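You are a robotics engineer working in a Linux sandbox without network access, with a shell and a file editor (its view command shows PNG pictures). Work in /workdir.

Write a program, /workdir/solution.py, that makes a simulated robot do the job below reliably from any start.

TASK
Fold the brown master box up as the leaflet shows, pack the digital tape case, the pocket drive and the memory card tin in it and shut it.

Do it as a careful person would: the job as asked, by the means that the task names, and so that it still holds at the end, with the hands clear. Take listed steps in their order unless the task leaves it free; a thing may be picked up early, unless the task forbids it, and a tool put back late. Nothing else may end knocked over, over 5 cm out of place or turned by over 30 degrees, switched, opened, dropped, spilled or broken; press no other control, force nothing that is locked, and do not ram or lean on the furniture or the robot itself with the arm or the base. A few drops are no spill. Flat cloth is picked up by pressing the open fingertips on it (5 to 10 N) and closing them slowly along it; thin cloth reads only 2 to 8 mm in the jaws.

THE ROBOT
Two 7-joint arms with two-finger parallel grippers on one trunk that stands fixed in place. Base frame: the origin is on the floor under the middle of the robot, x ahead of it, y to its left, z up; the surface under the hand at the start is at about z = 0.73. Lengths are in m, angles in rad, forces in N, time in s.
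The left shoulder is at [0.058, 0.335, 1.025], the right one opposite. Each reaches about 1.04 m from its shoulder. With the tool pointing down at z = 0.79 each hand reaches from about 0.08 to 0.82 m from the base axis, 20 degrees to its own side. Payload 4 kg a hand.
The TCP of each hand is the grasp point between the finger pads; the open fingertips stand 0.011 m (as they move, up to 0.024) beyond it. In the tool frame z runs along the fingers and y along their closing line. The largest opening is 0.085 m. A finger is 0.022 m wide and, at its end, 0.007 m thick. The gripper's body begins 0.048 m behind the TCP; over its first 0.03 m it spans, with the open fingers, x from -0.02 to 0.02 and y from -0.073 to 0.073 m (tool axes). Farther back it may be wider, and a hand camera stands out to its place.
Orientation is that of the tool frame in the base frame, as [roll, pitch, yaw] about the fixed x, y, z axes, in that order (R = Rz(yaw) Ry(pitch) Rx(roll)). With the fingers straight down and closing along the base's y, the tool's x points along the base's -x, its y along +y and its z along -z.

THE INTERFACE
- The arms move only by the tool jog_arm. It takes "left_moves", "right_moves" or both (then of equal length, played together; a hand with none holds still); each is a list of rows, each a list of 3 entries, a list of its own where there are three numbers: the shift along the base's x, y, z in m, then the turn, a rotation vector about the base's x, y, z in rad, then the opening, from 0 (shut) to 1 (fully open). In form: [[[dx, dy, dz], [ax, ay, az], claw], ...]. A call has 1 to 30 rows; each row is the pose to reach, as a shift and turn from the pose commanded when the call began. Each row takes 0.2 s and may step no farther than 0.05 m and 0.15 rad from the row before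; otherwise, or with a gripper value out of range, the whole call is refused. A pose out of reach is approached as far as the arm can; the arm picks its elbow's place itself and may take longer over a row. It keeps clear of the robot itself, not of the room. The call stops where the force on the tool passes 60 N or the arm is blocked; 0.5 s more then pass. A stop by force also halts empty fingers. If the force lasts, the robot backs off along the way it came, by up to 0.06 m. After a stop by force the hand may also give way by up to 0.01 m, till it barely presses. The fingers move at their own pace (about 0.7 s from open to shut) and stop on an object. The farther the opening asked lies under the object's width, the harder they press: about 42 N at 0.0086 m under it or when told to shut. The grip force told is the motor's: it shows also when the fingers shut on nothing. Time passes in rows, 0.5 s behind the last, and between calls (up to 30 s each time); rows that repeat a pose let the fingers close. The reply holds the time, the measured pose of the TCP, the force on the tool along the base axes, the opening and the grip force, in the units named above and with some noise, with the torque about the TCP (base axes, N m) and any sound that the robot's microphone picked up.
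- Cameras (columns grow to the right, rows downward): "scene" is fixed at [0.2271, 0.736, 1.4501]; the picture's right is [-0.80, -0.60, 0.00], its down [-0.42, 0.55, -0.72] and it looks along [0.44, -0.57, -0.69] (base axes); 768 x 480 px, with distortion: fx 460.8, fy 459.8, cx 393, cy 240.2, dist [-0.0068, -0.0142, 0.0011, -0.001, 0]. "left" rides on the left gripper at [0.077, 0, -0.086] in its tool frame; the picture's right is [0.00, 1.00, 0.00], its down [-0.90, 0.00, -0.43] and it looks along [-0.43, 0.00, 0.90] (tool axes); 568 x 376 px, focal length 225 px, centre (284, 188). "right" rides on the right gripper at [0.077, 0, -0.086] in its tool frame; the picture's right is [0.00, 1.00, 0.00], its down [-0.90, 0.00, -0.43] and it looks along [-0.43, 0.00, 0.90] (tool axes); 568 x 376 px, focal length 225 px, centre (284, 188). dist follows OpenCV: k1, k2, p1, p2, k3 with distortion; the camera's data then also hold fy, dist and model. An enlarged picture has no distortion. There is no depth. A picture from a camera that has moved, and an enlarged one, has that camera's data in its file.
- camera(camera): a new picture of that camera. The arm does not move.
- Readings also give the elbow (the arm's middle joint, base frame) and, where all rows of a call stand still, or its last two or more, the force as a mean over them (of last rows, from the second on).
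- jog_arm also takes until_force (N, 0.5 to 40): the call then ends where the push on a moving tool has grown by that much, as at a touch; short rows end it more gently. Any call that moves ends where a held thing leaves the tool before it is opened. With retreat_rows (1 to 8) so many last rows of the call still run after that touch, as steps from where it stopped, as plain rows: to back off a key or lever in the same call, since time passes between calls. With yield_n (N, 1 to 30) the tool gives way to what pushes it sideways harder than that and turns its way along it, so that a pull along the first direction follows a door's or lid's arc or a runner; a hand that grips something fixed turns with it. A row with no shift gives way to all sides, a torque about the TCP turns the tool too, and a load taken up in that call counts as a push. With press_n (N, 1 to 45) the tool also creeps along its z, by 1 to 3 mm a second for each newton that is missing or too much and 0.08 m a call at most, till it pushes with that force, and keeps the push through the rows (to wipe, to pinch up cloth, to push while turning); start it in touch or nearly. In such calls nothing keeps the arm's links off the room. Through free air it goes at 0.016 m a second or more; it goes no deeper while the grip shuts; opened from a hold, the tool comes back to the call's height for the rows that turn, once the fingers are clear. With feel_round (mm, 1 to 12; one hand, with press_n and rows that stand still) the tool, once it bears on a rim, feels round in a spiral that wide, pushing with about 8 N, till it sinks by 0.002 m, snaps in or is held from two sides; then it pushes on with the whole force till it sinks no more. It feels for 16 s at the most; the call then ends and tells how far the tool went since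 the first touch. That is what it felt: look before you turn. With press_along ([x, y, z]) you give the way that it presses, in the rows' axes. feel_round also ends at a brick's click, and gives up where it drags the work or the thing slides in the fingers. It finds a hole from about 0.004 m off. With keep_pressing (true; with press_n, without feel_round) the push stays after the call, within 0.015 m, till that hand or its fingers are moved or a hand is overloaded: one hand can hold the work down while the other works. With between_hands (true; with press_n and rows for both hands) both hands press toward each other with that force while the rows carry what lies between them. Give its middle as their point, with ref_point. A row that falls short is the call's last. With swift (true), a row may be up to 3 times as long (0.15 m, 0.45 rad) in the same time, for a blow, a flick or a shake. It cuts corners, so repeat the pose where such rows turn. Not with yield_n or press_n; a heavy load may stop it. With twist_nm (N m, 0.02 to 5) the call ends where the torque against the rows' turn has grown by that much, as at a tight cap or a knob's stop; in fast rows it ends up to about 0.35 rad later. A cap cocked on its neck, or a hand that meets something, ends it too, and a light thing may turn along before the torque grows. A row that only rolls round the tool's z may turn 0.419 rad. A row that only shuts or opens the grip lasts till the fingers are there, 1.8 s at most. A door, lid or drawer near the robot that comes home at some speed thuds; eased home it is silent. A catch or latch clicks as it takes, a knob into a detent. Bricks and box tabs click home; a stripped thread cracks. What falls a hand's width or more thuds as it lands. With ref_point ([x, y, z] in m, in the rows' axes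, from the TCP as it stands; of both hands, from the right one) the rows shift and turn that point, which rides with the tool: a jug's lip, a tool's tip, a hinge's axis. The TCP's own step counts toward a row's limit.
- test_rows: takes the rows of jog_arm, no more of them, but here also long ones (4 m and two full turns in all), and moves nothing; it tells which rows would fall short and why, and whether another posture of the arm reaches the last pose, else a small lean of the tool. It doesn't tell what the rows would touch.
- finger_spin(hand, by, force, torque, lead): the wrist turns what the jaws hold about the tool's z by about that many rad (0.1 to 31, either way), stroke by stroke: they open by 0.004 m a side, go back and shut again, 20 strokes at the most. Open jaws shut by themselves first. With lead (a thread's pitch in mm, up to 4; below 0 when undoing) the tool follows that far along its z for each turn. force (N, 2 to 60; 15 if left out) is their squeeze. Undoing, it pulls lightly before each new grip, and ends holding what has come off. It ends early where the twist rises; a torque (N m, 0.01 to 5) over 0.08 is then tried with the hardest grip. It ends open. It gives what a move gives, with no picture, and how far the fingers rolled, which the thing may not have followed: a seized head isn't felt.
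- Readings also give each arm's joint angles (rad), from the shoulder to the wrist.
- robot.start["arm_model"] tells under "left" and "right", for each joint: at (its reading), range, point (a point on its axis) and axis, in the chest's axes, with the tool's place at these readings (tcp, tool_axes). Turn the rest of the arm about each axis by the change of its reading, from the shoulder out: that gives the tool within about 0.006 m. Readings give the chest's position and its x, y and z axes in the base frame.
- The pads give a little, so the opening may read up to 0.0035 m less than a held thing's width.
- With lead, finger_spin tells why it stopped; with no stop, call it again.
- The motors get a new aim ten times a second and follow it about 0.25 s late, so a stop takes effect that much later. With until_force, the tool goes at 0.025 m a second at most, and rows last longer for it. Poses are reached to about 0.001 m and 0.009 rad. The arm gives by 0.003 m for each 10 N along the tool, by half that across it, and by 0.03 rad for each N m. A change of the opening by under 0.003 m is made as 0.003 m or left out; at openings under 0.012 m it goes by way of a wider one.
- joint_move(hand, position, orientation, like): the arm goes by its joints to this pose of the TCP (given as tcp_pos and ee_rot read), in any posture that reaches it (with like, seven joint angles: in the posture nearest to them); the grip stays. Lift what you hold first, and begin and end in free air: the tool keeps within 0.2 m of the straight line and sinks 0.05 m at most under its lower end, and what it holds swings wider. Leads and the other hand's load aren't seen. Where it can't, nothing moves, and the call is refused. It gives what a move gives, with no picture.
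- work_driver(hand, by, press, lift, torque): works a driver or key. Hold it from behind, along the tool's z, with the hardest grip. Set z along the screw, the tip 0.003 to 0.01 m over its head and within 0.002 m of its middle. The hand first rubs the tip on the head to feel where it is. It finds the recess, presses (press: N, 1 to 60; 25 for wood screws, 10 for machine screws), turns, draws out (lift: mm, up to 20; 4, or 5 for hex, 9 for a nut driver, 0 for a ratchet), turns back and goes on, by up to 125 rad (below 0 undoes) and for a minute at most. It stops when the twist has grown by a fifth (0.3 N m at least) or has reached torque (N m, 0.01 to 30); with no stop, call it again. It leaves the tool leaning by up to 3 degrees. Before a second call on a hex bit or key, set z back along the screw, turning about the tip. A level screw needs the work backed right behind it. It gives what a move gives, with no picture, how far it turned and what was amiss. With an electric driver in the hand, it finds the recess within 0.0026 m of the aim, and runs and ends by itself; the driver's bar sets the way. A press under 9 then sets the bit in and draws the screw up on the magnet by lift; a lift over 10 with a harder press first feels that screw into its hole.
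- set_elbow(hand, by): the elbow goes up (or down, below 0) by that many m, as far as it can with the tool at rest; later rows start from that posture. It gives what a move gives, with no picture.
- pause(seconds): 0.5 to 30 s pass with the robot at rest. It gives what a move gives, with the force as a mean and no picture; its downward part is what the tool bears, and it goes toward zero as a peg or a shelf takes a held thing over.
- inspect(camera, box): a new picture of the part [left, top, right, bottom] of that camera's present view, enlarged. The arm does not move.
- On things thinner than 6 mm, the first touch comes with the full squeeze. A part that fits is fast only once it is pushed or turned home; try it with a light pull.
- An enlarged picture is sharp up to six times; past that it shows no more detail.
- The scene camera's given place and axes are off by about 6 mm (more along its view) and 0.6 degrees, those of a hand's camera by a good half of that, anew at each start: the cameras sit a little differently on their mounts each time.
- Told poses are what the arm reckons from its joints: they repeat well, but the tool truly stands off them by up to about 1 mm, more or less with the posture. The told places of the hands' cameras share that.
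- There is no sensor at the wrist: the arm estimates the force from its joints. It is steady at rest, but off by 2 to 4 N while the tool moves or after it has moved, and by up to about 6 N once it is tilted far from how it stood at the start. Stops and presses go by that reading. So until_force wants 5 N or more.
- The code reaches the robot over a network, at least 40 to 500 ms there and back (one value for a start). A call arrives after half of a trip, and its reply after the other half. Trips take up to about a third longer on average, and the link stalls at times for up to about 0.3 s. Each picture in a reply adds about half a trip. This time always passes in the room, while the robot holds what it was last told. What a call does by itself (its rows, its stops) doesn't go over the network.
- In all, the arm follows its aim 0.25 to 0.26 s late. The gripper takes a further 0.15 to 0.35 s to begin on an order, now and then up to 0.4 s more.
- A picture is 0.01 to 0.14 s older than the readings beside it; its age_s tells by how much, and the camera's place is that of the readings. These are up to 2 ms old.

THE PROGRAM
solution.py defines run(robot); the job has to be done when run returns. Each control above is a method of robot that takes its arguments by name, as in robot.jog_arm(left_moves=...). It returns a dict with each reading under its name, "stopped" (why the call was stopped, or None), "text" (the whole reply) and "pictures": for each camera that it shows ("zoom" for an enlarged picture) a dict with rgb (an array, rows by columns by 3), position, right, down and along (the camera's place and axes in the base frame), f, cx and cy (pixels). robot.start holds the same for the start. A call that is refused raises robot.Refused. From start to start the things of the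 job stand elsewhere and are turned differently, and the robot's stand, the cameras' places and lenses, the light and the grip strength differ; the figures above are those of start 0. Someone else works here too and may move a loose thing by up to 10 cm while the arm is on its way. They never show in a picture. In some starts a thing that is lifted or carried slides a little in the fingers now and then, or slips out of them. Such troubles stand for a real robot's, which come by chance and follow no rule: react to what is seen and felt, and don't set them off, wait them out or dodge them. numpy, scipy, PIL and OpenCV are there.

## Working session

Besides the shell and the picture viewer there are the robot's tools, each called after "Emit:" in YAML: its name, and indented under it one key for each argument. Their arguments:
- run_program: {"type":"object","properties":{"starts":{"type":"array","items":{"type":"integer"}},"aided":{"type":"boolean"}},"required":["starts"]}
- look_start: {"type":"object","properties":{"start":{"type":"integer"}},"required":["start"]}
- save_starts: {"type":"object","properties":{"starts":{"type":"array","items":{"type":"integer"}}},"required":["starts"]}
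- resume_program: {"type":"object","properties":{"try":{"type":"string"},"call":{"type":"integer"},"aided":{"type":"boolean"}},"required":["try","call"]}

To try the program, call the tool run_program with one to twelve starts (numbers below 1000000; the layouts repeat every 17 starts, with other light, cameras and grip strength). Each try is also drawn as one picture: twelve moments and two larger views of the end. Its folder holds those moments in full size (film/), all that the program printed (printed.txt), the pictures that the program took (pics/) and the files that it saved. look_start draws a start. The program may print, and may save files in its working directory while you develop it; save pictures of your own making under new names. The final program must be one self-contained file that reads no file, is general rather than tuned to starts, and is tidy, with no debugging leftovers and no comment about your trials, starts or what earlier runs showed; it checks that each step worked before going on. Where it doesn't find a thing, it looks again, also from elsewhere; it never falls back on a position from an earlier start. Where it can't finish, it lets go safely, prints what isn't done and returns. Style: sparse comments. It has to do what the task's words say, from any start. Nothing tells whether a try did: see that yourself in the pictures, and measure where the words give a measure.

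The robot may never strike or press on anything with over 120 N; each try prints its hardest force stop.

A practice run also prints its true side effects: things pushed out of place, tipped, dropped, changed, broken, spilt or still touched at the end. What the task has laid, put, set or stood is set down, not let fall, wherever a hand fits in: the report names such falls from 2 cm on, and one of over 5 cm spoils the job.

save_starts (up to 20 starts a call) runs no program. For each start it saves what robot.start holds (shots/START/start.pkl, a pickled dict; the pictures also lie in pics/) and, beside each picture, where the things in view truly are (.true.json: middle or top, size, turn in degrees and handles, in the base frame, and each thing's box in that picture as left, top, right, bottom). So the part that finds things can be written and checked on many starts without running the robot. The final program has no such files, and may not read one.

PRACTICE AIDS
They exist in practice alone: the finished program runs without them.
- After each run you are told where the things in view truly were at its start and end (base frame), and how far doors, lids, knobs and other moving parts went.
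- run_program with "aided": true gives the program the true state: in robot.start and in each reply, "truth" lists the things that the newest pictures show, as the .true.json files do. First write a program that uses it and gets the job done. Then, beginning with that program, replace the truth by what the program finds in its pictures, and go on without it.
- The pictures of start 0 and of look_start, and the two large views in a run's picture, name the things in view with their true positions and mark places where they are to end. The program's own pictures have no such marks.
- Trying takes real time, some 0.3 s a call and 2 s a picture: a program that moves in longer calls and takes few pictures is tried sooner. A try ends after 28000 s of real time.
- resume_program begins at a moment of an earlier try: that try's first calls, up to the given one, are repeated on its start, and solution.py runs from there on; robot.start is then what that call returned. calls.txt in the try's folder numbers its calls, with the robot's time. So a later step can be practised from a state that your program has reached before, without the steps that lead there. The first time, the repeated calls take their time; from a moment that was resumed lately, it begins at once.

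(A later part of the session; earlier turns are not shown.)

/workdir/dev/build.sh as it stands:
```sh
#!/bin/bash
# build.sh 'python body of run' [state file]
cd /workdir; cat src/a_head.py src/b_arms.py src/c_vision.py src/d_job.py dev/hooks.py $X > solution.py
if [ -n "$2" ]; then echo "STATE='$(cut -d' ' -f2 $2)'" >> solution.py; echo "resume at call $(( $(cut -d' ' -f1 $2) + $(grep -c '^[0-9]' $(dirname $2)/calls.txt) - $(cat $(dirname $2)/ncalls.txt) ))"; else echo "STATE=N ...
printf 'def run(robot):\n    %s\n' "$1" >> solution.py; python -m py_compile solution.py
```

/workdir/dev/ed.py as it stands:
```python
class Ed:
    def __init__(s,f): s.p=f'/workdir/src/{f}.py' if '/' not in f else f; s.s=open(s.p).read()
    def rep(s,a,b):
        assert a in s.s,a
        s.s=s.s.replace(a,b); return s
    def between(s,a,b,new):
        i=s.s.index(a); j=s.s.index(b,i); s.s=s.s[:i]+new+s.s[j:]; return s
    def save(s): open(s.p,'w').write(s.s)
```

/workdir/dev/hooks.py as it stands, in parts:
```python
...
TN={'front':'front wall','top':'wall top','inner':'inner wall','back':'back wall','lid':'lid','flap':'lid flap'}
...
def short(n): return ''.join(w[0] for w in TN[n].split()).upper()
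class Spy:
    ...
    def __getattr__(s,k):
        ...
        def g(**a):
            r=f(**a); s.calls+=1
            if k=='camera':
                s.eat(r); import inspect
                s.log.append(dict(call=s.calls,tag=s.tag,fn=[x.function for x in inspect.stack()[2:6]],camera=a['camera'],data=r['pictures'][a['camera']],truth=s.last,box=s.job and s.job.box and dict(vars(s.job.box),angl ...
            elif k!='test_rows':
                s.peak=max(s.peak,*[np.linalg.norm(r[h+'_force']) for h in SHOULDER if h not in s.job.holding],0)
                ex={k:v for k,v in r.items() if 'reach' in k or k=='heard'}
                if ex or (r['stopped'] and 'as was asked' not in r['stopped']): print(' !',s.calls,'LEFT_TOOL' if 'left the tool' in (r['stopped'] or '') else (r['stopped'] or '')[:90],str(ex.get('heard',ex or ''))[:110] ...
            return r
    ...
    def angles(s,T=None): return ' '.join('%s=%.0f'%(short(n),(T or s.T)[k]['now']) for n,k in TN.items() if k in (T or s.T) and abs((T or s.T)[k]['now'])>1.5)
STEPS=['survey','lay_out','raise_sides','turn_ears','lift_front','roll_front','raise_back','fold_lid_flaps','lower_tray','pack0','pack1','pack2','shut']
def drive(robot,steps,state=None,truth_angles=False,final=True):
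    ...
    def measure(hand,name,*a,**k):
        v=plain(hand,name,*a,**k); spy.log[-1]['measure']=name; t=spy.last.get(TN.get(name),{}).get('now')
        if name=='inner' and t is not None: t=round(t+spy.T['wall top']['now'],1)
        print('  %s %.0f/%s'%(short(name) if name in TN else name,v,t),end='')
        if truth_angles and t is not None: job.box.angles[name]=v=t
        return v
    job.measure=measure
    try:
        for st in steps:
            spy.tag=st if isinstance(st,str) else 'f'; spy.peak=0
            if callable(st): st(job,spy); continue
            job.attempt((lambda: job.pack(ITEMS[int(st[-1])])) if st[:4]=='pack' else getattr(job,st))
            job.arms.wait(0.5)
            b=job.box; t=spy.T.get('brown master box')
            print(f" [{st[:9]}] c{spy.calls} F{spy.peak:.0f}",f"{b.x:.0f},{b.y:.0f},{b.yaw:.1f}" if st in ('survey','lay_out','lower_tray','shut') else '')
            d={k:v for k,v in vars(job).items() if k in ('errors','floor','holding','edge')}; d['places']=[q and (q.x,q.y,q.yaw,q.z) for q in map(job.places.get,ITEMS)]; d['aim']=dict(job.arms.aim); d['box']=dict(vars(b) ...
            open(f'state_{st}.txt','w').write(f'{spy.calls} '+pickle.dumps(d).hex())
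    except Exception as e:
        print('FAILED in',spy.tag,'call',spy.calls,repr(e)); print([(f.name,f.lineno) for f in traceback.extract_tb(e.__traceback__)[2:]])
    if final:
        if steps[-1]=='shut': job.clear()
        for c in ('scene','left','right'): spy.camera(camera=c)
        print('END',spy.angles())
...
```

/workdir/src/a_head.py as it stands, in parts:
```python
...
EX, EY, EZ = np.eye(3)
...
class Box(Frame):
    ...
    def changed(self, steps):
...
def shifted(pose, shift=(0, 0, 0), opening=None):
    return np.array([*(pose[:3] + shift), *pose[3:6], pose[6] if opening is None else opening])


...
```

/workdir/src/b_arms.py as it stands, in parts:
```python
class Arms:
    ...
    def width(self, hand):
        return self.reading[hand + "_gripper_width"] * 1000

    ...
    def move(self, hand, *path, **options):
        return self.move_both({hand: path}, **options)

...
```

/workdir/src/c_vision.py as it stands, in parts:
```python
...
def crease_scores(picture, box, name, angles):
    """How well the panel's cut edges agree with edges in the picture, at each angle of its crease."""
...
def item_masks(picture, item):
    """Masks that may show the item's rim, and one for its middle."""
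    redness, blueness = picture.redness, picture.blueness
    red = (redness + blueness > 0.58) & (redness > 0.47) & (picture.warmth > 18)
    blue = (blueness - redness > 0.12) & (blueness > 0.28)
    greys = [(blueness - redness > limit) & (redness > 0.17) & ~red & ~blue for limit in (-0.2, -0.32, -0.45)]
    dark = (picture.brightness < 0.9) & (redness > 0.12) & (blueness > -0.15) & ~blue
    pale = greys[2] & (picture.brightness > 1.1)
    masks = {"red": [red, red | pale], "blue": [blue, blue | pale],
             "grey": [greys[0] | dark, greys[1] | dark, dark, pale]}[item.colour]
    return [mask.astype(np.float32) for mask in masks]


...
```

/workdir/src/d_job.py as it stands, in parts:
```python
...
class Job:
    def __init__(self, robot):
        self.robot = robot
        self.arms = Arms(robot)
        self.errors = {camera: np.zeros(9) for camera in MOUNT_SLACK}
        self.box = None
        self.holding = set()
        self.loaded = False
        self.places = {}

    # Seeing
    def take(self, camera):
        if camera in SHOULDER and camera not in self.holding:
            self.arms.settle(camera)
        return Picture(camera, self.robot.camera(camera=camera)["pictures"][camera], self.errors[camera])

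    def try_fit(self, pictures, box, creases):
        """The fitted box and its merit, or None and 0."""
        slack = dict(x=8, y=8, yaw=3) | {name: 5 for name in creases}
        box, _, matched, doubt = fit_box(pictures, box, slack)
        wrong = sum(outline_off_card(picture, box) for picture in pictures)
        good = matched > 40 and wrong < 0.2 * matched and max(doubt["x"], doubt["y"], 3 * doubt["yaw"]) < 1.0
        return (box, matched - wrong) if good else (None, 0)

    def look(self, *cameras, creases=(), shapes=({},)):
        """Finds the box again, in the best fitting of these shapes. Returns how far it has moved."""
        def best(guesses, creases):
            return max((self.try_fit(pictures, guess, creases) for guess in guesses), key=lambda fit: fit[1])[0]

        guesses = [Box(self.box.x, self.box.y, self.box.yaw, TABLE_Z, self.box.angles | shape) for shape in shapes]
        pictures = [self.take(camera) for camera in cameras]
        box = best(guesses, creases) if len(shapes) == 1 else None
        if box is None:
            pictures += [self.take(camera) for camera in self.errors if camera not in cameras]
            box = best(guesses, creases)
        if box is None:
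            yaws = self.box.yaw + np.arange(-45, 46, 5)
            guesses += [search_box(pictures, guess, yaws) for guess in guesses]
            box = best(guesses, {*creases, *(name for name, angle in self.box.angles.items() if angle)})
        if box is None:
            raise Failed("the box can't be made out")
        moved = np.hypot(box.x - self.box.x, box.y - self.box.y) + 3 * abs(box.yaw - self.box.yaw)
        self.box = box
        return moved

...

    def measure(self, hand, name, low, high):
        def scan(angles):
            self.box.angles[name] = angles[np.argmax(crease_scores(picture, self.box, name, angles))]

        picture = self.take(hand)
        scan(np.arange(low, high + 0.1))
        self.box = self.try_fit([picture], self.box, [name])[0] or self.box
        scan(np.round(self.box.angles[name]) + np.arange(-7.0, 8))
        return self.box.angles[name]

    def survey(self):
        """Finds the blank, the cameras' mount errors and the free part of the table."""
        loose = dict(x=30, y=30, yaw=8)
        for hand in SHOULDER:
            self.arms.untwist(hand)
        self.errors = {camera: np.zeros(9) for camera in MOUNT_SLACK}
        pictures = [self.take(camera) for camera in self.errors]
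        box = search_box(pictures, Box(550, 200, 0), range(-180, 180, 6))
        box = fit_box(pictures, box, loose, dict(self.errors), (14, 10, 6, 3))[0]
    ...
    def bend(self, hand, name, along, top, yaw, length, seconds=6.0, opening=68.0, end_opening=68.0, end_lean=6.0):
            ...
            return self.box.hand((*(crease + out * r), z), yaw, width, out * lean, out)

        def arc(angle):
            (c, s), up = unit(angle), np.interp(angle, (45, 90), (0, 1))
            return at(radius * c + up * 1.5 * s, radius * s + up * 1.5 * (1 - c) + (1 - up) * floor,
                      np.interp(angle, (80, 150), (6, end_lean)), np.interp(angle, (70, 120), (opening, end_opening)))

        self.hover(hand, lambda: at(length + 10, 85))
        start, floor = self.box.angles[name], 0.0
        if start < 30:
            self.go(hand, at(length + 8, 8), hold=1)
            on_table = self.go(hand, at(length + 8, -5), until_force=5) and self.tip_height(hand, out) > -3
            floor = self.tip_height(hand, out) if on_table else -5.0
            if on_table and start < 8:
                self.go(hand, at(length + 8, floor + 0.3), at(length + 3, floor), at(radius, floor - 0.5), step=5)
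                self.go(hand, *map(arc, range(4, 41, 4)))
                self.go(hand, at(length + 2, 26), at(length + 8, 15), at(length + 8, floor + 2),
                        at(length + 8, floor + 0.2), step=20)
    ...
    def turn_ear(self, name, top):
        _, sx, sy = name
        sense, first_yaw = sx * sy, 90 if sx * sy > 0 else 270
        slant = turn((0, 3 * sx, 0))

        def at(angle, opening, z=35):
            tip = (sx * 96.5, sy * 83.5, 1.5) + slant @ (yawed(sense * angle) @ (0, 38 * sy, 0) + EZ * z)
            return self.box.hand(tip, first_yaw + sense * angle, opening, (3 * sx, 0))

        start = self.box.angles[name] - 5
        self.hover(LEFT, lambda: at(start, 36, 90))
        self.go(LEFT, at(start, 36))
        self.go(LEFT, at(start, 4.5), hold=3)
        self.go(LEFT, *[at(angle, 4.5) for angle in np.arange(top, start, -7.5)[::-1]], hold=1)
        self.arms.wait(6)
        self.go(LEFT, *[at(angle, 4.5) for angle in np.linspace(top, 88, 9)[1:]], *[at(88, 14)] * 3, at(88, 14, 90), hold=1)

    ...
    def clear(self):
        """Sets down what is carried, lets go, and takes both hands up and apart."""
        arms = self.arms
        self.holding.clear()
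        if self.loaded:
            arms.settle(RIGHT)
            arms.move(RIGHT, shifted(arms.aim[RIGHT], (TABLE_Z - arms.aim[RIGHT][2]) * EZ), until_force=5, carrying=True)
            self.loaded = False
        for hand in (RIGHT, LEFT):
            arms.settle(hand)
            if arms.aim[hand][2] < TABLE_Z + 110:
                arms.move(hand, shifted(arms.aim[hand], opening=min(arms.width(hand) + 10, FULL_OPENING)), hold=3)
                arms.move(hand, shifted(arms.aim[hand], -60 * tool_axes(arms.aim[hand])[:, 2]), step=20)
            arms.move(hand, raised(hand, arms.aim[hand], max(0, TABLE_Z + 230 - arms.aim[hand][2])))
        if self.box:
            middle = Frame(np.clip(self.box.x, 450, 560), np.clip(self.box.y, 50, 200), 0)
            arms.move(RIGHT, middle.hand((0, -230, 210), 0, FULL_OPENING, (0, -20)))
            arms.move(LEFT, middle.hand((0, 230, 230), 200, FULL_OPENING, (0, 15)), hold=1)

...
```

```bash
cd /workdir; python - <<'E'
exec(open('dev/ed.py').read())
Ed('c_vision').rep("[greys[0] | dark, greys[1] | dark, dark, pale]","[*(grey | dark for grey in greys), dark, pale]").save()
e=Ed('d_job')
e.between('    def measure(self','    def survey(self)','''    def measure(self, hand, name, low, high):
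        """The angle at which the crease rests. One view alone can leave two answers, so all cameras are asked."""
        def scan(pictures, angles):
            scores = sum(crease_scores(picture, self.box, name, angles) for picture in pictures)
            self.box.angles[name] = angles[np.argmax(scores)]

        pictures = [self.take(hand)] + [self.take(camera) for camera in self.errors if camera != hand]
        scan(pictures, np.arange(low, high + 0.1))
        self.box = self.try_fit(pictures[:1], self.box, [name])[0] or self.box
        scan(pictures[:1], np.round(self.box.angles[name]) + np.arange(-7.0, 8))
        return self.box.angles[name]

''')
e.rep('''            yaws = self.box.yaw + np.arange(-45, 46, 5)
''','''            if self.last_bent and len(shapes) == 1:
                guesses += [self.box.changed({self.last_bent: angle - self.box.angles[self.last_bent]})
                            for angle in (0, 30, 60, 85)]
            yaws = self.box.yaw + np.arange(-45, 46, 5)
''')
e.rep('''        self.loaded = False
        self.places = {}
''','''        self.last_bent = None
        self.loaded = False
        self.places = {}
''')
e.rep('''        start, floor = self.box.angles[name], 0.0
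''','''        start, floor, self.last_bent = self.box.angles[name], 0.0, name
''')
e.rep('''        start = self.box.angles[name] - 5
''','''        start, self.last_bent = self.box.angles[name] - 5, name
''')
e.rep('''        arms = self.arms
        self.holding.clear()
''','''        arms = self.arms
        for hand in self.holding:
            if arms.width(hand) < 3:
                arms.move(hand, shifted(arms.aim[hand], 35 * EZ), step=20)
        self.holding.clear()
''')
e.save()
h=Ed('dev/hooks.py')
h.rep('''        v=plain(hand,name,*a,**k); spy.log[-1]['measure']=name; t=spy.last.get(TN.get(name),{}).get('now')''','''        v=plain(hand,name,*a,**k); spy.log[-3]['measure']=name; t=spy.T.get(TN.get(name),{}).get('now')''')
h.rep("print('  %s %.0f/%s'%(short(name) if name in TN else name,v,t),end='')","print(' %s %.0f/%.0f'%(short(name),v,t if t is not None else -99),end='')")
h.rep("'LEFT_TOOL' if 'left the tool' in (r['stopped'] or '')","'LT' if 'left the tool' in (r['stopped'] or '')")
h.rep('''f" [{st[:9]}] c{spy.calls} F{spy.peak:.0f}",f"{b.x:.0f},{b.y:.0f},{b.yaw:.1f}" if st in ('survey','lay_out','lower_tray','shut') else '')''','''f" [{STEPS.index(st)}] c{spy.calls} F{spy.peak:.0f}",f"{b.x:.0f},{b.y:.0f},{b.yaw:.1f}" if st in ('lay_out','lower_tray','shut') else '',end=';')''')
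h.save()
E
dev/build.sh 'job,spy=drive(robot,STEPS,STATE)'
```

```text
(no output)
```

Emit:
run_program:
  starts: [0,15,3,4,6,7]
  aided: true

```text
start 0: the program ran to its end; ended at 714 s after 415 calls; force stops 0; side effects: none; picture: runs/054_start0/film.png
truly, at the start (base frame, m): brown master box middle [0.611, 0.201, 0.731], turned 4.0 degrees; digital tape case middle [0.696, -0.064, 0.747], turned 86.0 degrees; brown master box inside top [0.611, 0.202, 0.733], turned 4.0 degrees; pocket drive middle [0.784, -0.07, 0.747], turned 86.0 degrees; memory card tin middle [0.872, -0.077, 0.747], turned 86.0 degrees; brown master box left side middle [0.489, 0.192, 0.731], turned to 0.0 degrees (shut 90.0, open 0.0); brown master box left back ear middle [0.481, 0.305, 0.731], turned to 0.0 degrees (shut 90.0, open 0.0); brown master box back wall middle [0.604, 0.314, 0.731], turned to -0.0 degrees (shut 90.0, open 0.0); brown master box left lid wing middle [0.484, 0.417, 0.731], turned to 0.0 degrees (shut 90.0, open 0.0); brown master box left front ear middle [0.496, 0.08, 0.731], turned to -0.0 degrees (shut 90.0, open 0.0); brown master box lid middle [0.597, 0.422, 0.731], turned to 0.0 degrees (shut 90.0, open 0.0); brown master box front wall middle [0.619, 0.088, 0.731], turned to -0.0 degrees (shut 90.0, open 0.0); brown master box wall top middle [0.621, 0.058, 0.731], turned to -0.0 degrees (shut 90.0, open 0.0); brown master box right side middle [0.734, 0.209, 0.731], turned to 0.0 degrees (shut 90.0, open 0.0); brown master box right back ear middle [0.727, 0.321, 0.731], turned to 0.0 degrees (shut 90.0, open 0.0); brown master box inner wall middle [0.623, 0.029, 0.731], turned to -0.0 degrees (shut 90.0, open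 0.0)
truly, at the end (base frame, m): brown master box wall top middle [0.554, 0.038, 0.784], turned to 92.6 degrees (shut 90.0, open 0.0); brown master box front wall middle [0.554, 0.035, 0.758], turned to 89.5 degrees (shut 90.0, open 0.0); brown master box inner wall middle [0.554, 0.042, 0.758], turned to 86.6 degrees (shut 90.0, open 0.0); brown master box lid flap middle [0.555, 0.047, 0.761], turned to 87.0 degrees (shut 90.0, open 0.0); brown master box back wall middle [0.558, 0.21, 0.758], turned to 87.6 degrees (shut 90.0, open 0.0); brown master box lid middle [0.556, 0.129, 0.784], turned to 92.8 degrees (shut 90.0, open 0.0); brown master box right lid wing middle [0.648, 0.124, 0.763], turned to 90.7 degrees (shut 90.0, open 0.0); brown master box right side middle [0.653, 0.12, 0.758], turned to 89.7 degrees (shut 90.0, open 0.0); masters board middle [0.784, -0.071, 0.734], turned 86.0 degrees; brown master box left lid wing middle [0.464, 0.128, 0.763], turned to 89.5 degrees (shut 90.0, open 0.0); brown master box left side middle [0.459, 0.124, 0.758], turned to 89.7 degrees (shut 90.0, open 0.0); yellow choir t-shirt middle [0.83, -0.304, 0.763], its own corners (two of the hem, then the upper outer ends) [[0.764, -0.307, 0.731], [0.82, -0.309, 0.731], [0.858, -0.403, 0.731], [0.772, -0.226, 0.736]], the middle of its top edge [0.912, -0.31, 0.732], 20% lying open; master box leaflet middle [0.946, 0.243, 0.863], turned -87.0 degrees
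truly, parts that move: brown master box left side turns from 90 (shut) to 0 (open) degrees: 0 at the start, -1 to 144.1 on the way, 89.7 at the end; brown master box left back ear turns from 90 (shut) to 0 (open) degrees: 0 at the start, -21.8 to 142.7 on the way, 90 at the end; brown master box back wall turns from 90 (shut) to 0 (open) degrees: -0 at the start, -0.8 to 90.5 on the way, 87.6 at the end; brown master box left lid wing turns from 90 (shut) to 0 (open) degrees: 0 at the start, 0 to 152.8 on the way, 89.5 at the end; brown master box left front ear turns from 90 (shut) to 0 (open) degrees: -0 at the start, -21.8 to 141.7 on the way, 89.6 at the end; brown master box lid turns from 90 (shut) to 0 (open) degrees: 0 at the start, -0.9 to 92.8 on the way, 92.8 at the end; brown master box front wall turns from 90 (shut) to 0 (open) degrees: -0 at the start, -0.2 to 91.3 on the way, 89.5 at the end; brown master box wall top turns from 90 (shut) to 0 (open) degrees: -0 at the start, -0.1 to 93.8 on the way, 92.6 at the end
  share 0.85 n 2570 wrong 0 [0] c16 F2 ; [1] c34 F14 529,210,0.3; RS 81/82 ! 57 LT  LS 2/-1 ! 69 LT  LS 85/84 [2] c78 F13 ; RFE 83/84 RBE 85/84 LBE 85/84 LFE 82/83 [3] c125 F3 ; IW 25/26 [4] c149 F13 ; ! 173  click, click [5] c178 F34 ; [6] c196 F5 ; RLW 93/91 ! 222 LT  LLW 91/90 LF 52/52 [7] c248 F15 ; [8] c262 F2 557,127,-1.5; s0.66 s0.79 s0.63  digi q0.76  digi q0.90 [9] c285 F3 ;  pock q0.92  pock q0.84  pock q0.80  pock q0.84 [10] c328 F3 ;  memo q0.88  memo q0.86 ! 350 LT   memo q0.00 s0.55 s0.48 s0.68  memo q0.86  memo q0.81 [11] c378 F4 ;  lid 90+88 [12] c408 F15 556,123,-1.2;END FW=90 WT=93 IW=87 BW=88 L=93 LF=87 LS=90 LLW=90 LFE=90 LBE=90 RS=90 RLW=91 RFE=90 RBE=90

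start 15: the program ran to its end; ended at 600 s after 352 calls; force stops 0; side effects: none; picture: runs/054_start15/film.png
truly, at the start (base frame, m): brown master box middle [0.566, 0.31, 0.731], turned 30.0 degrees; digital tape case middle [0.685, -0.071, 0.747], turned -106.0 degrees; brown master box inside top [0.565, 0.311, 0.733], turned 30.0 degrees; pocket drive middle [0.6, -0.047, 0.747], turned -106.0 degrees; memory card tin middle [0.515, -0.023, 0.747], turned -106.0 degrees; masters board middle [0.6, -0.047, 0.734], turned -106.0 degrees; brown master box back wall middle [0.51, 0.408, 0.731], turned to -0.0 degrees (shut 90.0, open 0.0); brown master box left side middle [0.459, 0.248, 0.731], turned to 0.0 degrees (shut 90.0, open 0.0); brown master box left back ear middle [0.403, 0.346, 0.731], turned to 0.0 degrees (shut 90.0, open 0.0); brown master box right side middle [0.673, 0.371, 0.731], turned to 0.0 degrees (shut 90.0, open 0.0); brown master box front wall middle [0.622, 0.211, 0.731], turned to -0.0 degrees (shut 90.0, open 0.0); brown master box right back ear middle [0.617, 0.468, 0.731], turned to 0.0 degrees (shut 90.0, open 0.0); brown master box left front ear middle [0.515, 0.151, 0.731], turned to -0.0 degrees (shut 90.0, open 0.0); brown master box wall top middle [0.637, 0.185, 0.731], turned to -0.0 degrees (shut 90.0, open 0.0); brown master box lid middle [0.456, 0.502, 0.731], turned to -0.0 degrees (shut 90.0, open 0.0); brown master box right front ear middle [0.728, 0.273, 0.731], turned to -0.0 degrees (shut 90.0, open 0.0)
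truly, at the end (base frame, m): brown master box wall top middle [0.535, 0.083, 0.784], turned to 92.4 degrees (shut 90.0, open 0.0); masters board middle [0.6, -0.047, 0.734], turned -106.0 degrees; brown master box front wall middle [0.535, 0.08, 0.758], turned to 89.5 degrees (shut 90.0, open 0.0); brown master box lid flap middle [0.535, 0.091, 0.762], turned to 87.2 degrees (shut 90.0, open 0.0); brown master box inner wall middle [0.535, 0.087, 0.758], turned to 86.8 degrees (shut 90.0, open 0.0); brown master box back wall middle [0.537, 0.254, 0.758], turned to 87.6 degrees (shut 90.0, open 0.0); brown master box lid middle [0.536, 0.174, 0.784], turned to 92.5 degrees (shut 90.0, open 0.0); brown master box right lid wing middle [0.628, 0.169, 0.764], turned to 90.2 degrees (shut 90.0, open 0.0); brown master box right side middle [0.632, 0.165, 0.758], turned to 89.7 degrees (shut 90.0, open 0.0); brown master box left lid wing middle [0.444, 0.172, 0.764], turned to 91.1 degrees (shut 90.0, open 0.0); brown master box left side middle [0.439, 0.168, 0.758], turned to 89.7 degrees (shut 90.0, open 0.0); yellow choir t-shirt middle [0.73, -0.254, 0.763], its own corners (two of the hem, then the upper outer ends) [[0.664, -0.257, 0.731], [0.721, -0.259, 0.731], [0.758, -0.352, 0.731], [0.673, -0.176, 0.736]], the middle of its top edge [0.812, -0.26, 0.732], 20% lying open; master box leaflet middle [0.913, 0.312, 0.863], turned -92.0 degrees
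truly, parts that move: brown master box back wall turns from 90 (shut) to 0 (open) degrees: -0 at the start, -0.9 to 90.5 on the way, 87.6 at the end; brown master box left side turns from 90 (shut) to 0 (open) degrees: 0 at the start, 0 to 144 on the way, 89.7 at the end; brown master box left back ear turns from 90 (shut) to 0 (open) degrees: 0 at the start, -21.6 to 140.5 on the way, 89.5 at the end; brown master box right side turns from 90 (shut) to 0 (open) degrees: 0 at the start, 0 to 142.7 on the way, 89.7 at the end; brown master box front wall turns from 90 (shut) to 0 (open) degrees: -0 at the start, -0.6 to 91.4 on the way, 89.5 at the end; brown master box right back ear turns from 90 (shut) to 0 (open) degrees: 0 at the start, -17.8 to 143.5 on the way, 89.5 at the end; brown master box left front ear turns from 90 (shut) to 0 (open) degrees: -0 at the start, -21.6 to 141.3 on the way, 89.6 at the end; brown master box wall top turns from 90 (shut) to 0 (open) degrees: -0 at the start, -0.1 to 93.5 on the way, 92.4 at the end
  share 0.86 n 2566 wrong 0 [0] c17 F4 ; [1] c38 F13 536,281,0.6; RS 83/83 LS 87/84 [2] c74 F14 ; RFE 80/82 RBE 85/84 LBE 83/82 LFE 82/82 [3] c123 F5 ; IW 20/23 [4] c147 F14 ; ! 171  click, click [5] c176 F36 ; [6] c194 F6 ; RLW 93/91 LLW 92/92 LF 49/52 [7] c248 F13 ; [8] c262 F4 536,169,-0.8; s0.66 s0.61 s0.70  digi q0.75  digi q0.74 [9] c285 F3 ;  pock q0.78  pock q0.87 [10] c301 F4 ;  memo q0.80  memo q0.82 [11] c317 F2 ;  lid 86+92 [12] c345 F13 536,166,-0.8;END FW=90 WT=92 IW=87 BW=88 L=92 LF=87 LS=90 LLW=91 LFE=90 LBE=90 RS=90 RLW=90 RFE=90 RBE=90

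start 3: the program ran to its end; ended at 601 s after 352 calls; force stops 0; side effects: none; picture: runs/054_start3/film.png
truly, at the start (base frame, m): brown master box middle [0.624, 0.218, 0.731], turned 8.0 degrees; digital tape case middle [0.494, -0.068, 0.747], turned 85.0 degrees; brown master box inside top [0.624, 0.219, 0.733], turned 8.0 degrees; pocket drive middle [0.581, -0.076, 0.747], turned 85.0 degrees; memory card tin middle [0.669, -0.084, 0.747], turned 85.0 degrees; masters board middle [0.581, -0.076, 0.734], turned 85.0 degrees; brown master box left side middle [0.502, 0.201, 0.731], turned to 0.0 degrees (shut 90.0, open 0.0); brown master box left front ear middle [0.517, 0.09, 0.731], turned to -0.0 degrees (shut 90.0, open 0.0); brown master box left back ear middle [0.487, 0.313, 0.731], turned to 0.0 degrees (shut 90.0, open 0.0); brown master box front wall middle [0.639, 0.105, 0.731], turned to -0.0 degrees (shut 90.0, open 0.0); brown master box back wall middle [0.609, 0.33, 0.731], turned to -0.0 degrees (shut 90.0, open 0.0); brown master box inner wall middle [0.647, 0.047, 0.731], turned to -0.0 degrees (shut 90.0, open 0.0); brown master box wall top middle [0.643, 0.076, 0.731], turned to -0.0 degrees (shut 90.0, open 0.0); yellow choir t-shirt middle [0.78, -0.254, 0.763], its own corners (two of the hem, then the upper outer ends) [[0.714, -0.257, 0.731], [0.77, -0.259, 0.731], [0.808, -0.353, 0.731], [0.722, -0.176, 0.736]], the middle of its top edge [0.862, -0.26, 0.732], 20% lying open; brown master box left lid wing middle [0.483, 0.425, 0.731], turned to 0.0 degrees (shut 90.0, open 0.0); brown master box right side middle [0.746, 0.234, 0.731], turned to 0.0 degrees (shut 90.0, open 0.0)
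truly, at the end (base frame, m): brown master box wall top middle [0.51, 0.036, 0.785], turned to 88.1 degrees (shut 90.0, open 0.0); masters board middle [0.581, -0.076, 0.734], turned 85.0 degrees; brown master box front wall middle [0.51, 0.032, 0.758], turned to 89.5 degrees (shut 90.0, open 0.0); brown master box lid flap middle [0.51, 0.044, 0.763], turned to 87.5 degrees (shut 90.0, open 0.0); brown master box inner wall middle [0.51, 0.039, 0.759], turned to 91.1 degrees (shut 90.0, open 0.0); brown master box back wall middle [0.513, 0.207, 0.758], turned to 87.6 degrees (shut 90.0, open 0.0); brown master box lid middle [0.512, 0.126, 0.785], turned to 92.2 degrees (shut 90.0, open 0.0); brown master box right lid wing middle [0.603, 0.121, 0.764], turned to 90.3 degrees (shut 90.0, open 0.0); brown master box left lid wing middle [0.42, 0.124, 0.764], turned to 91.1 degrees (shut 90.0, open 0.0); brown master box right side middle [0.608, 0.118, 0.758], turned to 89.3 degrees (shut 90.0, open 0.0); brown master box left side middle [0.415, 0.121, 0.758], turned to 89.3 degrees (shut 90.0, open 0.0); yellow choir t-shirt middle [0.78, -0.254, 0.763], its own corners (two of the hem, then the upper outer ends) [[0.714, -0.257, 0.731], [0.77, -0.259, 0.731], [0.808, -0.353, 0.731], [0.722, -0.176, 0.736]], the middle of its top edge [0.862, -0.26, 0.732], 20% lying open; workbench lamp switch middle [0.408, -0.402, 0.633], turned to 7.0 degrees (shut -7.0, open 7.0)
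truly, parts that move: brown master box left side turns from 90 (shut) to 0 (open) degrees: 0 at the start, 0 to 143.5 on the way, 89.3 at the end; brown master box left front ear turns from 90 (shut) to 0 (open) degrees: -0 at the start, -20.3 to 140.5 on the way, 89.6 at the end; brown master box left back ear turns from 90 (shut) to 0 (open) degrees: 0 at the start, -20.2 to 140.7 on the way, 90 at the end; brown master box front wall turns from 90 (shut) to 0 (open) degrees: -0 at the start, -1.4 to 91.4 on the way, 89.5 at the end; brown master box back wall turns from 90 (shut) to 0 (open) degrees: -0 at the start, -0.3 to 90.5 on the way, 87.6 at the end; brown master box inner wall turns from 90 (shut) to 0 (open) degrees: -0 at the start, -1 to 121.7 on the way, 91.1 at the end; brown master box wall top turns from 90 (shut) to 0 (open) degrees: -0 at the start, -0.1 to 91.5 on the way, 88.1 at the end; brown master box left lid wing turns from 90 (shut) to 0 (open) degrees: 0 at the start, 0 to 155.5 on the way, 91.1 at the end
  share 0.90 n 2724 wrong 0 [0] c16 F4 ; [1] c37 F13 500,230,0.4; RS 83/83 ! 63 LT  LS 83/84 [2] c72 F15 ; RFE 81/82 RBE 85/84 LBE 83/83 LFE 82/82 [3] c119 F4 ; IW 24/25 [4] c143 F13 ; ! 167  click, click [5] c172 F39 ; [6] c190 F12 ; RLW 92/91 ! 216 LT  LLW 92/92 LF 50/52 [7] c242 F15 ; [8] c256 F4 512,124,-0.9; s0.70 s0.70 s0.71  digi q0.78  digi q0.84 [9] c279 F4 ;  pock q0.83  pock q0.87 [10] c297 F2 ;  memo q0.77  memo q0.80 [11] c313 F3 ;  lid 87+91 [12] c345 F14 511,118,-1.0;END FW=90 WT=88 IW=91 BW=88 L=92 LF=88 LS=89 LLW=91 LFE=90 LBE=90 RS=89 RLW=90 RFE=90 RBE=89

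start 4: the program ran to its end; ended at 659 s after 380 calls; force stops 0; side effects: none; picture: runs/054_start4/film.png
truly, at the start (base frame, m): brown master box middle [0.649, 0.087, 0.731], turned 6.0 degrees; digital tape case middle [0.648, -0.186, 0.747], turned 81.0 degrees; brown master box inside top [0.648, 0.089, 0.733], turned 6.0 degrees; pocket drive middle [0.734, -0.2, 0.747], turned 81.0 degrees; memory card tin middle [0.821, -0.214, 0.747], turned 81.0 degrees; brown master box left back ear middle [0.514, 0.185, 0.731], turned to 0.0 degrees (shut 90.0, open 0.0); brown master box left lid wing middle [0.512, 0.298, 0.731], turned to 0.0 degrees (shut 90.0, open 0.0); masters board middle [0.734, -0.2, 0.734], turned 81.0 degrees; brown master box left side middle [0.526, 0.073, 0.731], turned to 0.0 degrees (shut 90.0, open 0.0); brown master box back wall middle [0.636, 0.2, 0.731], turned to -0.0 degrees (shut 90.0, open 0.0); brown master box left front ear middle [0.539, -0.038, 0.731], turned to -0.0 degrees (shut 90.0, open 0.0); brown master box inner wall middle [0.668, -0.084, 0.731], turned to -0.0 degrees (shut 90.0, open 0.0); brown master box lid middle [0.624, 0.307, 0.731], turned to 0.0 degrees (shut 90.0, open 0.0); brown master box wall top middle [0.665, -0.055, 0.731], turned to -0.0 degrees (shut 90.0, open 0.0); brown master box front wall middle [0.661, -0.025, 0.731], turned to -0.0 degrees (shut 90.0, open 0.0); brown master box lid flap middle [0.612, 0.41, 0.731], turned to 0.0 degrees (shut 90.0, open 0.0)
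truly, at the end (base frame, m): brown master box wall top middle [0.547, -0.003, 0.785], turned to 77.1 degrees (shut 90.0, open 0.0); brown master box front wall middle [0.547, -0.006, 0.758], turned to 89.6 degrees (shut 90.0, open 0.0); brown master box inner wall middle [0.547, 0.001, 0.76], turned to 102.0 degrees (shut 90.0, open 0.0); brown master box lid flap middle [0.547, 0.006, 0.762], turned to 87.3 degrees (shut 90.0, open 0.0); brown master box back wall middle [0.548, 0.168, 0.758], turned to 87.6 degrees (shut 90.0, open 0.0); masters board middle [0.734, -0.2, 0.734], turned 81.0 degrees; brown master box lid middle [0.548, 0.088, 0.784], turned to 92.4 degrees (shut 90.0, open 0.0); brown master box right lid wing middle [0.64, 0.084, 0.764], turned to 89.1 degrees (shut 90.0, open 0.0); brown master box left lid wing middle [0.456, 0.085, 0.764], turned to 89.5 degrees (shut 90.0, open 0.0); brown master box right side middle [0.645, 0.08, 0.758], turned to 89.3 degrees (shut 90.0, open 0.0); brown master box left side middle [0.451, 0.081, 0.758], turned to 89.3 degrees (shut 90.0, open 0.0); yellow choir t-shirt middle [0.83, -0.404, 0.763], its own corners (two of the hem, then the upper outer ends) [[0.764, -0.407, 0.731], [0.821, -0.409, 0.731], [0.858, -0.502, 0.731], [0.773, -0.326, 0.736]], the middle of its top edge [0.912, -0.41, 0.732], 20% lying open
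truly, parts that move: brown master box left back ear turns from 90 (shut) to 0 (open) degrees: 0 at the start, -18.8 to 143.7 on the way, 90 at the end; brown master box left lid wing turns from 90 (shut) to 0 (open) degrees: 0 at the start, 0 to 152.9 on the way, 89.5 at the end; brown master box left side turns from 90 (shut) to 0 (open) degrees: 0 at the start, -0.2 to 143 on the way, 89.3 at the end; brown master box back wall turns from 90 (shut) to 0 (open) degrees: -0 at the start, -1.7 to 90.5 on the way, 87.6 at the end; brown master box left front ear turns from 90 (shut) to 0 (open) degrees: -0 at the start, -18.9 to 143.5 on the way, 89.6 at the end; brown master box inner wall turns from 90 (shut) to 0 (open) degrees: -0 at the start, -1.1 to 120.7 on the way, 102 at the end; brown master box lid turns from 90 (shut) to 0 (open) degrees: 0 at the start, -1 to 92.4 on the way, 92.4 at the end; brown master box wall top turns from 90 (shut) to 0 (open) degrees: -0 at the start, -0.1 to 81.2 on the way, 77.1 at the end
  share 0.85 n 2565 wrong 0 [0] c16 F3 ; [1] c37 F11 542,171,0.2; RS 82/83 ! 63 LT  LS 85/84 [2] c72 F13 ; RFE 84/84 RBE 84/84 LBE 84/84 LFE 84/84 [3] c119 F5 ; IW 19/19 [4] c143 F13 ; ! 169  click, click [5] c172 F30 ; [6] c190 F6 ; RLW 91/90 ! 213 LT  LLW 91/90 LF 49/52 [7] c239 F13 ; [8] c253 F4 548,86,-0.3; s0.75 s0.65 s0.66  digi q0.81  digi q0.88 [9] c276 F3 ;  pock q0.87  pock q0.82 [10] c292 F3 ;  memo q0.86  memo q0.80  memo q0.77 ! 325 LT   memo q0.78  memo q0.84 [11] c343 F4 ;  lid 88+89 [12] c373 F12 547,79,-0.2;END FW=90 WT=77 IW=102 BW=88 L=92 LF=87 LS=89 LLW=90 LFE=90 LBE=90 RS=89 RLW=89 RFE=90 RBE=90

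start 6: the program ran to its end; ended at 485 s after 277 calls; force stops 1, the hardest at 64 N; side effects: none; picture: runs/054_start6/film.png
truly, at the start (base frame, m): brown master box middle [0.66, 0.211, 0.731], turned 20.0 degrees; digital tape case middle [0.524, -0.097, 0.747], turned 88.0 degrees; brown master box inside top [0.66, 0.213, 0.733], turned 20.0 degrees; pocket drive middle [0.612, -0.1, 0.747], turned 88.0 degrees; memory card tin middle [0.7, -0.103, 0.747], turned 88.0 degrees; masters board middle [0.612, -0.1, 0.734], turned 88.0 degrees; brown master box left back ear middle [0.506, 0.275, 0.731], turned to 0.0 degrees (shut 90.0, open 0.0); brown master box left side middle [0.545, 0.169, 0.731], turned to 0.0 degrees (shut 90.0, open 0.0); brown master box left lid wing middle [0.478, 0.384, 0.731], turned to 0.0 degrees (shut 90.0, open 0.0); brown master box left front ear middle [0.583, 0.063, 0.731], turned to -0.0 degrees (shut 90.0, open 0.0); brown master box back wall middle [0.622, 0.318, 0.731], turned to -0.0 degrees (shut 90.0, open 0.0); brown master box lid middle [0.585, 0.419, 0.731], turned to 0.0 degrees (shut 90.0, open 0.0); brown master box inner wall middle [0.719, 0.049, 0.731], turned to -0.0 degrees (shut 90.0, open 0.0); brown master box wall top middle [0.709, 0.077, 0.731], turned to -0.0 degrees (shut 90.0, open 0.0); brown master box front wall middle [0.699, 0.105, 0.731], turned to -0.0 degrees (shut 90.0, open 0.0); brown master box lid flap middle [0.549, 0.516, 0.731], turned to 0.0 degrees (shut 90.0, open 0.0)
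truly, at the end (base frame, m): brown master box middle [0.522, 0.087, 0.732], turned -4.0 degrees; digital tape case middle [0.52, -0.092, 0.747], turned 90.0 degrees; brown master box inside top [0.523, 0.089, 0.733], turned -4.0 degrees; pocket drive middle [0.613, -0.1, 0.747], turned 88.0 degrees; memory card tin middle [0.701, -0.103, 0.747], turned 88.0 degrees; brown master box inner wall middle [0.516, -0.018, 0.786], turned to 70.6 degrees (shut 90.0, open 0.0); brown master box wall top middle [0.514, -0.04, 0.77], turned to 38.9 degrees (shut 90.0, open 0.0); brown master box lid middle [0.537, 0.308, 0.732], turned to -0.6 degrees (shut 90.0, open 0.0); masters board middle [0.613, -0.1, 0.734], turned 88.0 degrees; brown master box front wall middle [0.516, -0.019, 0.749], turned to 40.7 degrees (shut 90.0, open 0.0); brown master box right front ear middle [0.587, -0.004, 0.761], turned to 82.4 degrees (shut 90.0, open 0.0); brown master box left back ear middle [0.458, 0.178, 0.761], turned to 82.9 degrees (shut 90.0, open 0.0); brown master box left lid wing middle [0.425, 0.319, 0.732], turned to 0.0 degrees (shut 90.0, open 0.0); brown master box left front ear middle [0.447, 0.006, 0.761], turned to 84.3 degrees (shut 90.0, open 0.0); brown master box lid flap middle [0.543, 0.411, 0.732], turned to 0.1 degrees (shut 90.0, open 0.0); brown master box back wall middle [0.53, 0.2, 0.732], turned to 0.5 degrees (shut 90.0, open 0.0)
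truly, parts that move: brown master box left back ear turns from 90 (shut) to 0 (open) degrees: 0 at the start, -18.8 to 142.9 on the way, 82.9 at the end; brown master box left side turns from 90 (shut) to 0 (open) degrees: 0 at the start, 0 to 143 on the way, 84.2 at the end; brown master box left lid wing turns from 90 (shut) to 0 (open) degrees: 0 at the start, 0 to 0 on the way, 0 at the end; brown master box left front ear turns from 90 (shut) to 0 (open) degrees: -0 at the start, -18.8 to 143.5 on the way, 84.3 at the end; brown master box back wall turns from 90 (shut) to 0 (open) degrees: -0 at the start, -2.2 to 0.6 on the way, 0.5 at the end; brown master box lid turns from 90 (shut) to 0 (open) degrees: 0 at the start, -0.7 to 0.1 on the way, -0.6 at the end; brown master box inner wall turns from 90 (shut) to 0 (open) degrees: -0 at the start, -1 to 121.1 on the way, 70.6 at the end; brown master box wall top turns from 90 (shut) to 0 (open) degrees: -0 at the start, -0.1 to 69.9 on the way, 38.9 at the end
  share 0.83 n 2540 wrong 0 [0] c16 F3 ; [1] c45 F15 543,205,0.2; RS 84/83 LS 83/84 [2] c79 F20 ; RFE 84/84 RBE 85/84 LBE 85/84 LFE 84/84 [3] c126 F4 ; IW 19/22 [4] c150 F14 ; ! 161 LT  ! 166 LT Trouble: the tabs don't click home
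 ! 199 LT  ! 202 LT  ! 204 LT  ! 205 stopped in row 5 (right hand): the arm was blocked (hand on something outside); the comman Trouble: the right hand is blocked
 ! 228 LT  ! 235 LT  ! 246 stopped in row 5 (right hand): the arm was blocked (hand on something outside); the comman Trouble: the right hand is blocked
 ! 248 stopped in row 3 (right hand): the arm was blocked (hand on the other arm); the commanded   ! 249 stopped in row 4 (right hand): the arm was blocked; the commanded pose is now the measured  ! 265 stopped in row 5 (right hand): the force on the tool passed its limit at 64 N (the reading Trouble: the right hand is blocked
FAILED in roll_front call 265 Failed('the right hand is blocked')
[('roll_front', 918), ('go', 712)]
END FW=41 WT=39 IW=71 LS=84 LFE=84 LBE=83 RS=84 RFE=82 RBE=83

start 7: the program ran to its end; ended at 577 s after 345 calls; force stops 0; side effects: none; picture: runs/054_start7/film.png
truly, at the start (base frame, m): brown master box middle [0.609, 0.173, 0.731], turned 6.0 degrees; digital tape case middle [0.59, -0.176, 0.747], turned 89.0 degrees; brown master box inside top [0.609, 0.175, 0.733], turned 6.0 degrees; pocket drive middle [0.678, -0.177, 0.747], turned 89.0 degrees; memory card tin middle [0.766, -0.178, 0.747], turned 89.0 degrees; brown master box left side middle [0.486, 0.161, 0.731], turned to 0.0 degrees (shut 90.0, open 0.0); brown master box left back ear middle [0.475, 0.273, 0.731], turned to 0.0 degrees (shut 90.0, open 0.0); brown master box left front ear middle [0.497, 0.049, 0.731], turned to -0.0 degrees (shut 90.0, open 0.0); brown master box back wall middle [0.598, 0.286, 0.731], turned to -0.0 degrees (shut 90.0, open 0.0); brown master box front wall middle [0.62, 0.06, 0.731], turned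 to -0.0 degrees (shut 90.0, open 0.0); brown master box wall top middle [0.623, 0.031, 0.731], turned to -0.0 degrees (shut 90.0, open 0.0); masters board middle [0.678, -0.177, 0.734], turned 89.0 degrees; brown master box inner wall middle [0.626, 0.001, 0.731], turned to -0.0 degrees (shut 90.0, open 0.0); brown master box left lid wing middle [0.475, 0.386, 0.731], turned to 0.0 degrees (shut 90.0, open 0.0); brown master box right side middle [0.731, 0.185, 0.731], turned to 0.0 degrees (shut 90.0, open 0.0); brown master box lid middle [0.587, 0.393, 0.731], turned to 0.0 degrees (shut 90.0, open 0.0)
truly, at the end (base frame, m): brown master box wall top middle [0.553, 0.0, 0.785], turned to 88.0 degrees (shut 90.0, open 0.0); brown master box front wall middle [0.553, -0.003, 0.758], turned to 89.5 degrees (shut 90.0, open 0.0); brown master box inner wall middle [0.553, 0.004, 0.759], turned to 91.3 degrees (shut 90.0, open 0.0); brown master box lid flap middle [0.553, 0.008, 0.762], turned to 87.2 degrees (shut 90.0, open 0.0); masters board middle [0.678, -0.177, 0.734], turned 89.0 degrees; brown master box back wall middle [0.557, 0.171, 0.758], turned to 87.6 degrees (shut 90.0, open 0.0); brown master box lid middle [0.555, 0.091, 0.784], turned to 92.5 degrees (shut 90.0, open 0.0); brown master box right lid wing middle [0.647, 0.085, 0.764], turned to 90.3 degrees (shut 90.0, open 0.0); brown master box right side middle [0.652, 0.081, 0.758], turned to 89.3 degrees (shut 90.0, open 0.0); brown master box left lid wing middle [0.463, 0.09, 0.764], turned to 89.3 degrees (shut 90.0, open 0.0); brown master box left side middle [0.458, 0.086, 0.758], turned to 89.3 degrees (shut 90.0, open 0.0); yellow choir t-shirt middle [0.83, -0.354, 0.763], its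 own corners (two of the hem, then the upper outer ends) [[0.764, -0.357, 0.731], [0.82, -0.359, 0.731], [0.858, -0.453, 0.731], [0.772, -0.276, 0.736]], the middle of its top edge [0.912, -0.36, 0.732], 20% lying open
truly, parts that move: brown master box left side turns from 90 (shut) to 0 (open) degrees: 0 at the start, 0 to 141.6 on the way, 89.3 at the end; brown master box left back ear turns from 90 (shut) to 0 (open) degrees: 0 at the start, -14.4 to 142.5 on the way, 89.5 at the end; brown master box left front ear turns from 90 (shut) to 0 (open) degrees: -0 at the start, -14.4 to 143.1 on the way, 89.6 at the end; brown master box back wall turns from 90 (shut) to 0 (open) degrees: -0 at the start, -2.3 to 90.5 on the way, 87.6 at the end; brown master box front wall turns from 90 (shut) to 0 (open) degrees: -0 at the start, -0.6 to 91.4 on the way, 89.5 at the end; brown master box wall top turns from 90 (shut) to 0 (open) degrees: -0 at the start, -0.1 to 89.3 on the way, 88 at the end; brown master box inner wall turns from 90 (shut) to 0 (open) degrees: -0 at the start, -1 to 121.5 on the way, 91.3 at the end; brown master box left lid wing turns from 90 (shut) to 0 (open) degrees: 0 at the start, 0 to 152.8 on the way, 89.3 at the end
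  share 0.85 n 2624 wrong 0 [0] c16 F4 ; [1] c34 F15 546,170,0.1; RS 81/81 ! 57 LT  LS 83/83 [2] c66 F12 ; RFE 84/84 RBE 85/83 LBE 86/84 LFE 83/84 [3] c113 F5 ; IW 17/20 [4] c137 F14 ; ! 163  click, click [5] c166 F27 ; [6] c184 F4 ; RLW 94/91 ! 210 LT  LLW 91/90 LF 49/51 [7] c236 F15 ; [8] c250 F3 554,88,-0.8; s0.68 s0.70 s0.66  digi q0.73  digi q0.85 [9] c273 F4 ;  pock q0.85  pock q0.80 [10] c289 F4 ;  memo q0.81  memo q0.80 [11] c305 F4 ;  lid 89+89 [12] c338 F12 555,83,-1.3;END FW=90 WT=88 IW=91 BW=88 L=92 LF=87 LS=89 LLW=89 LFE=90 LBE=90 RS=89 RLW=90 RFE=90 RBE=90
```

```bash
cd /workdir
mkdir -p keep; cp -r src keep/src_054; dev/build.sh 'job,spy=drive(robot,[lambda j,s:trace(j,s,"scene",("front","top","inner",("side",1),("side",-1),("ear",1,-1),("ear",-1,-1))),lambda j,s:j.roll_front()],STATE)' runs/054_start6/state_lift_front.txt
```

```text
resume at call 150
```

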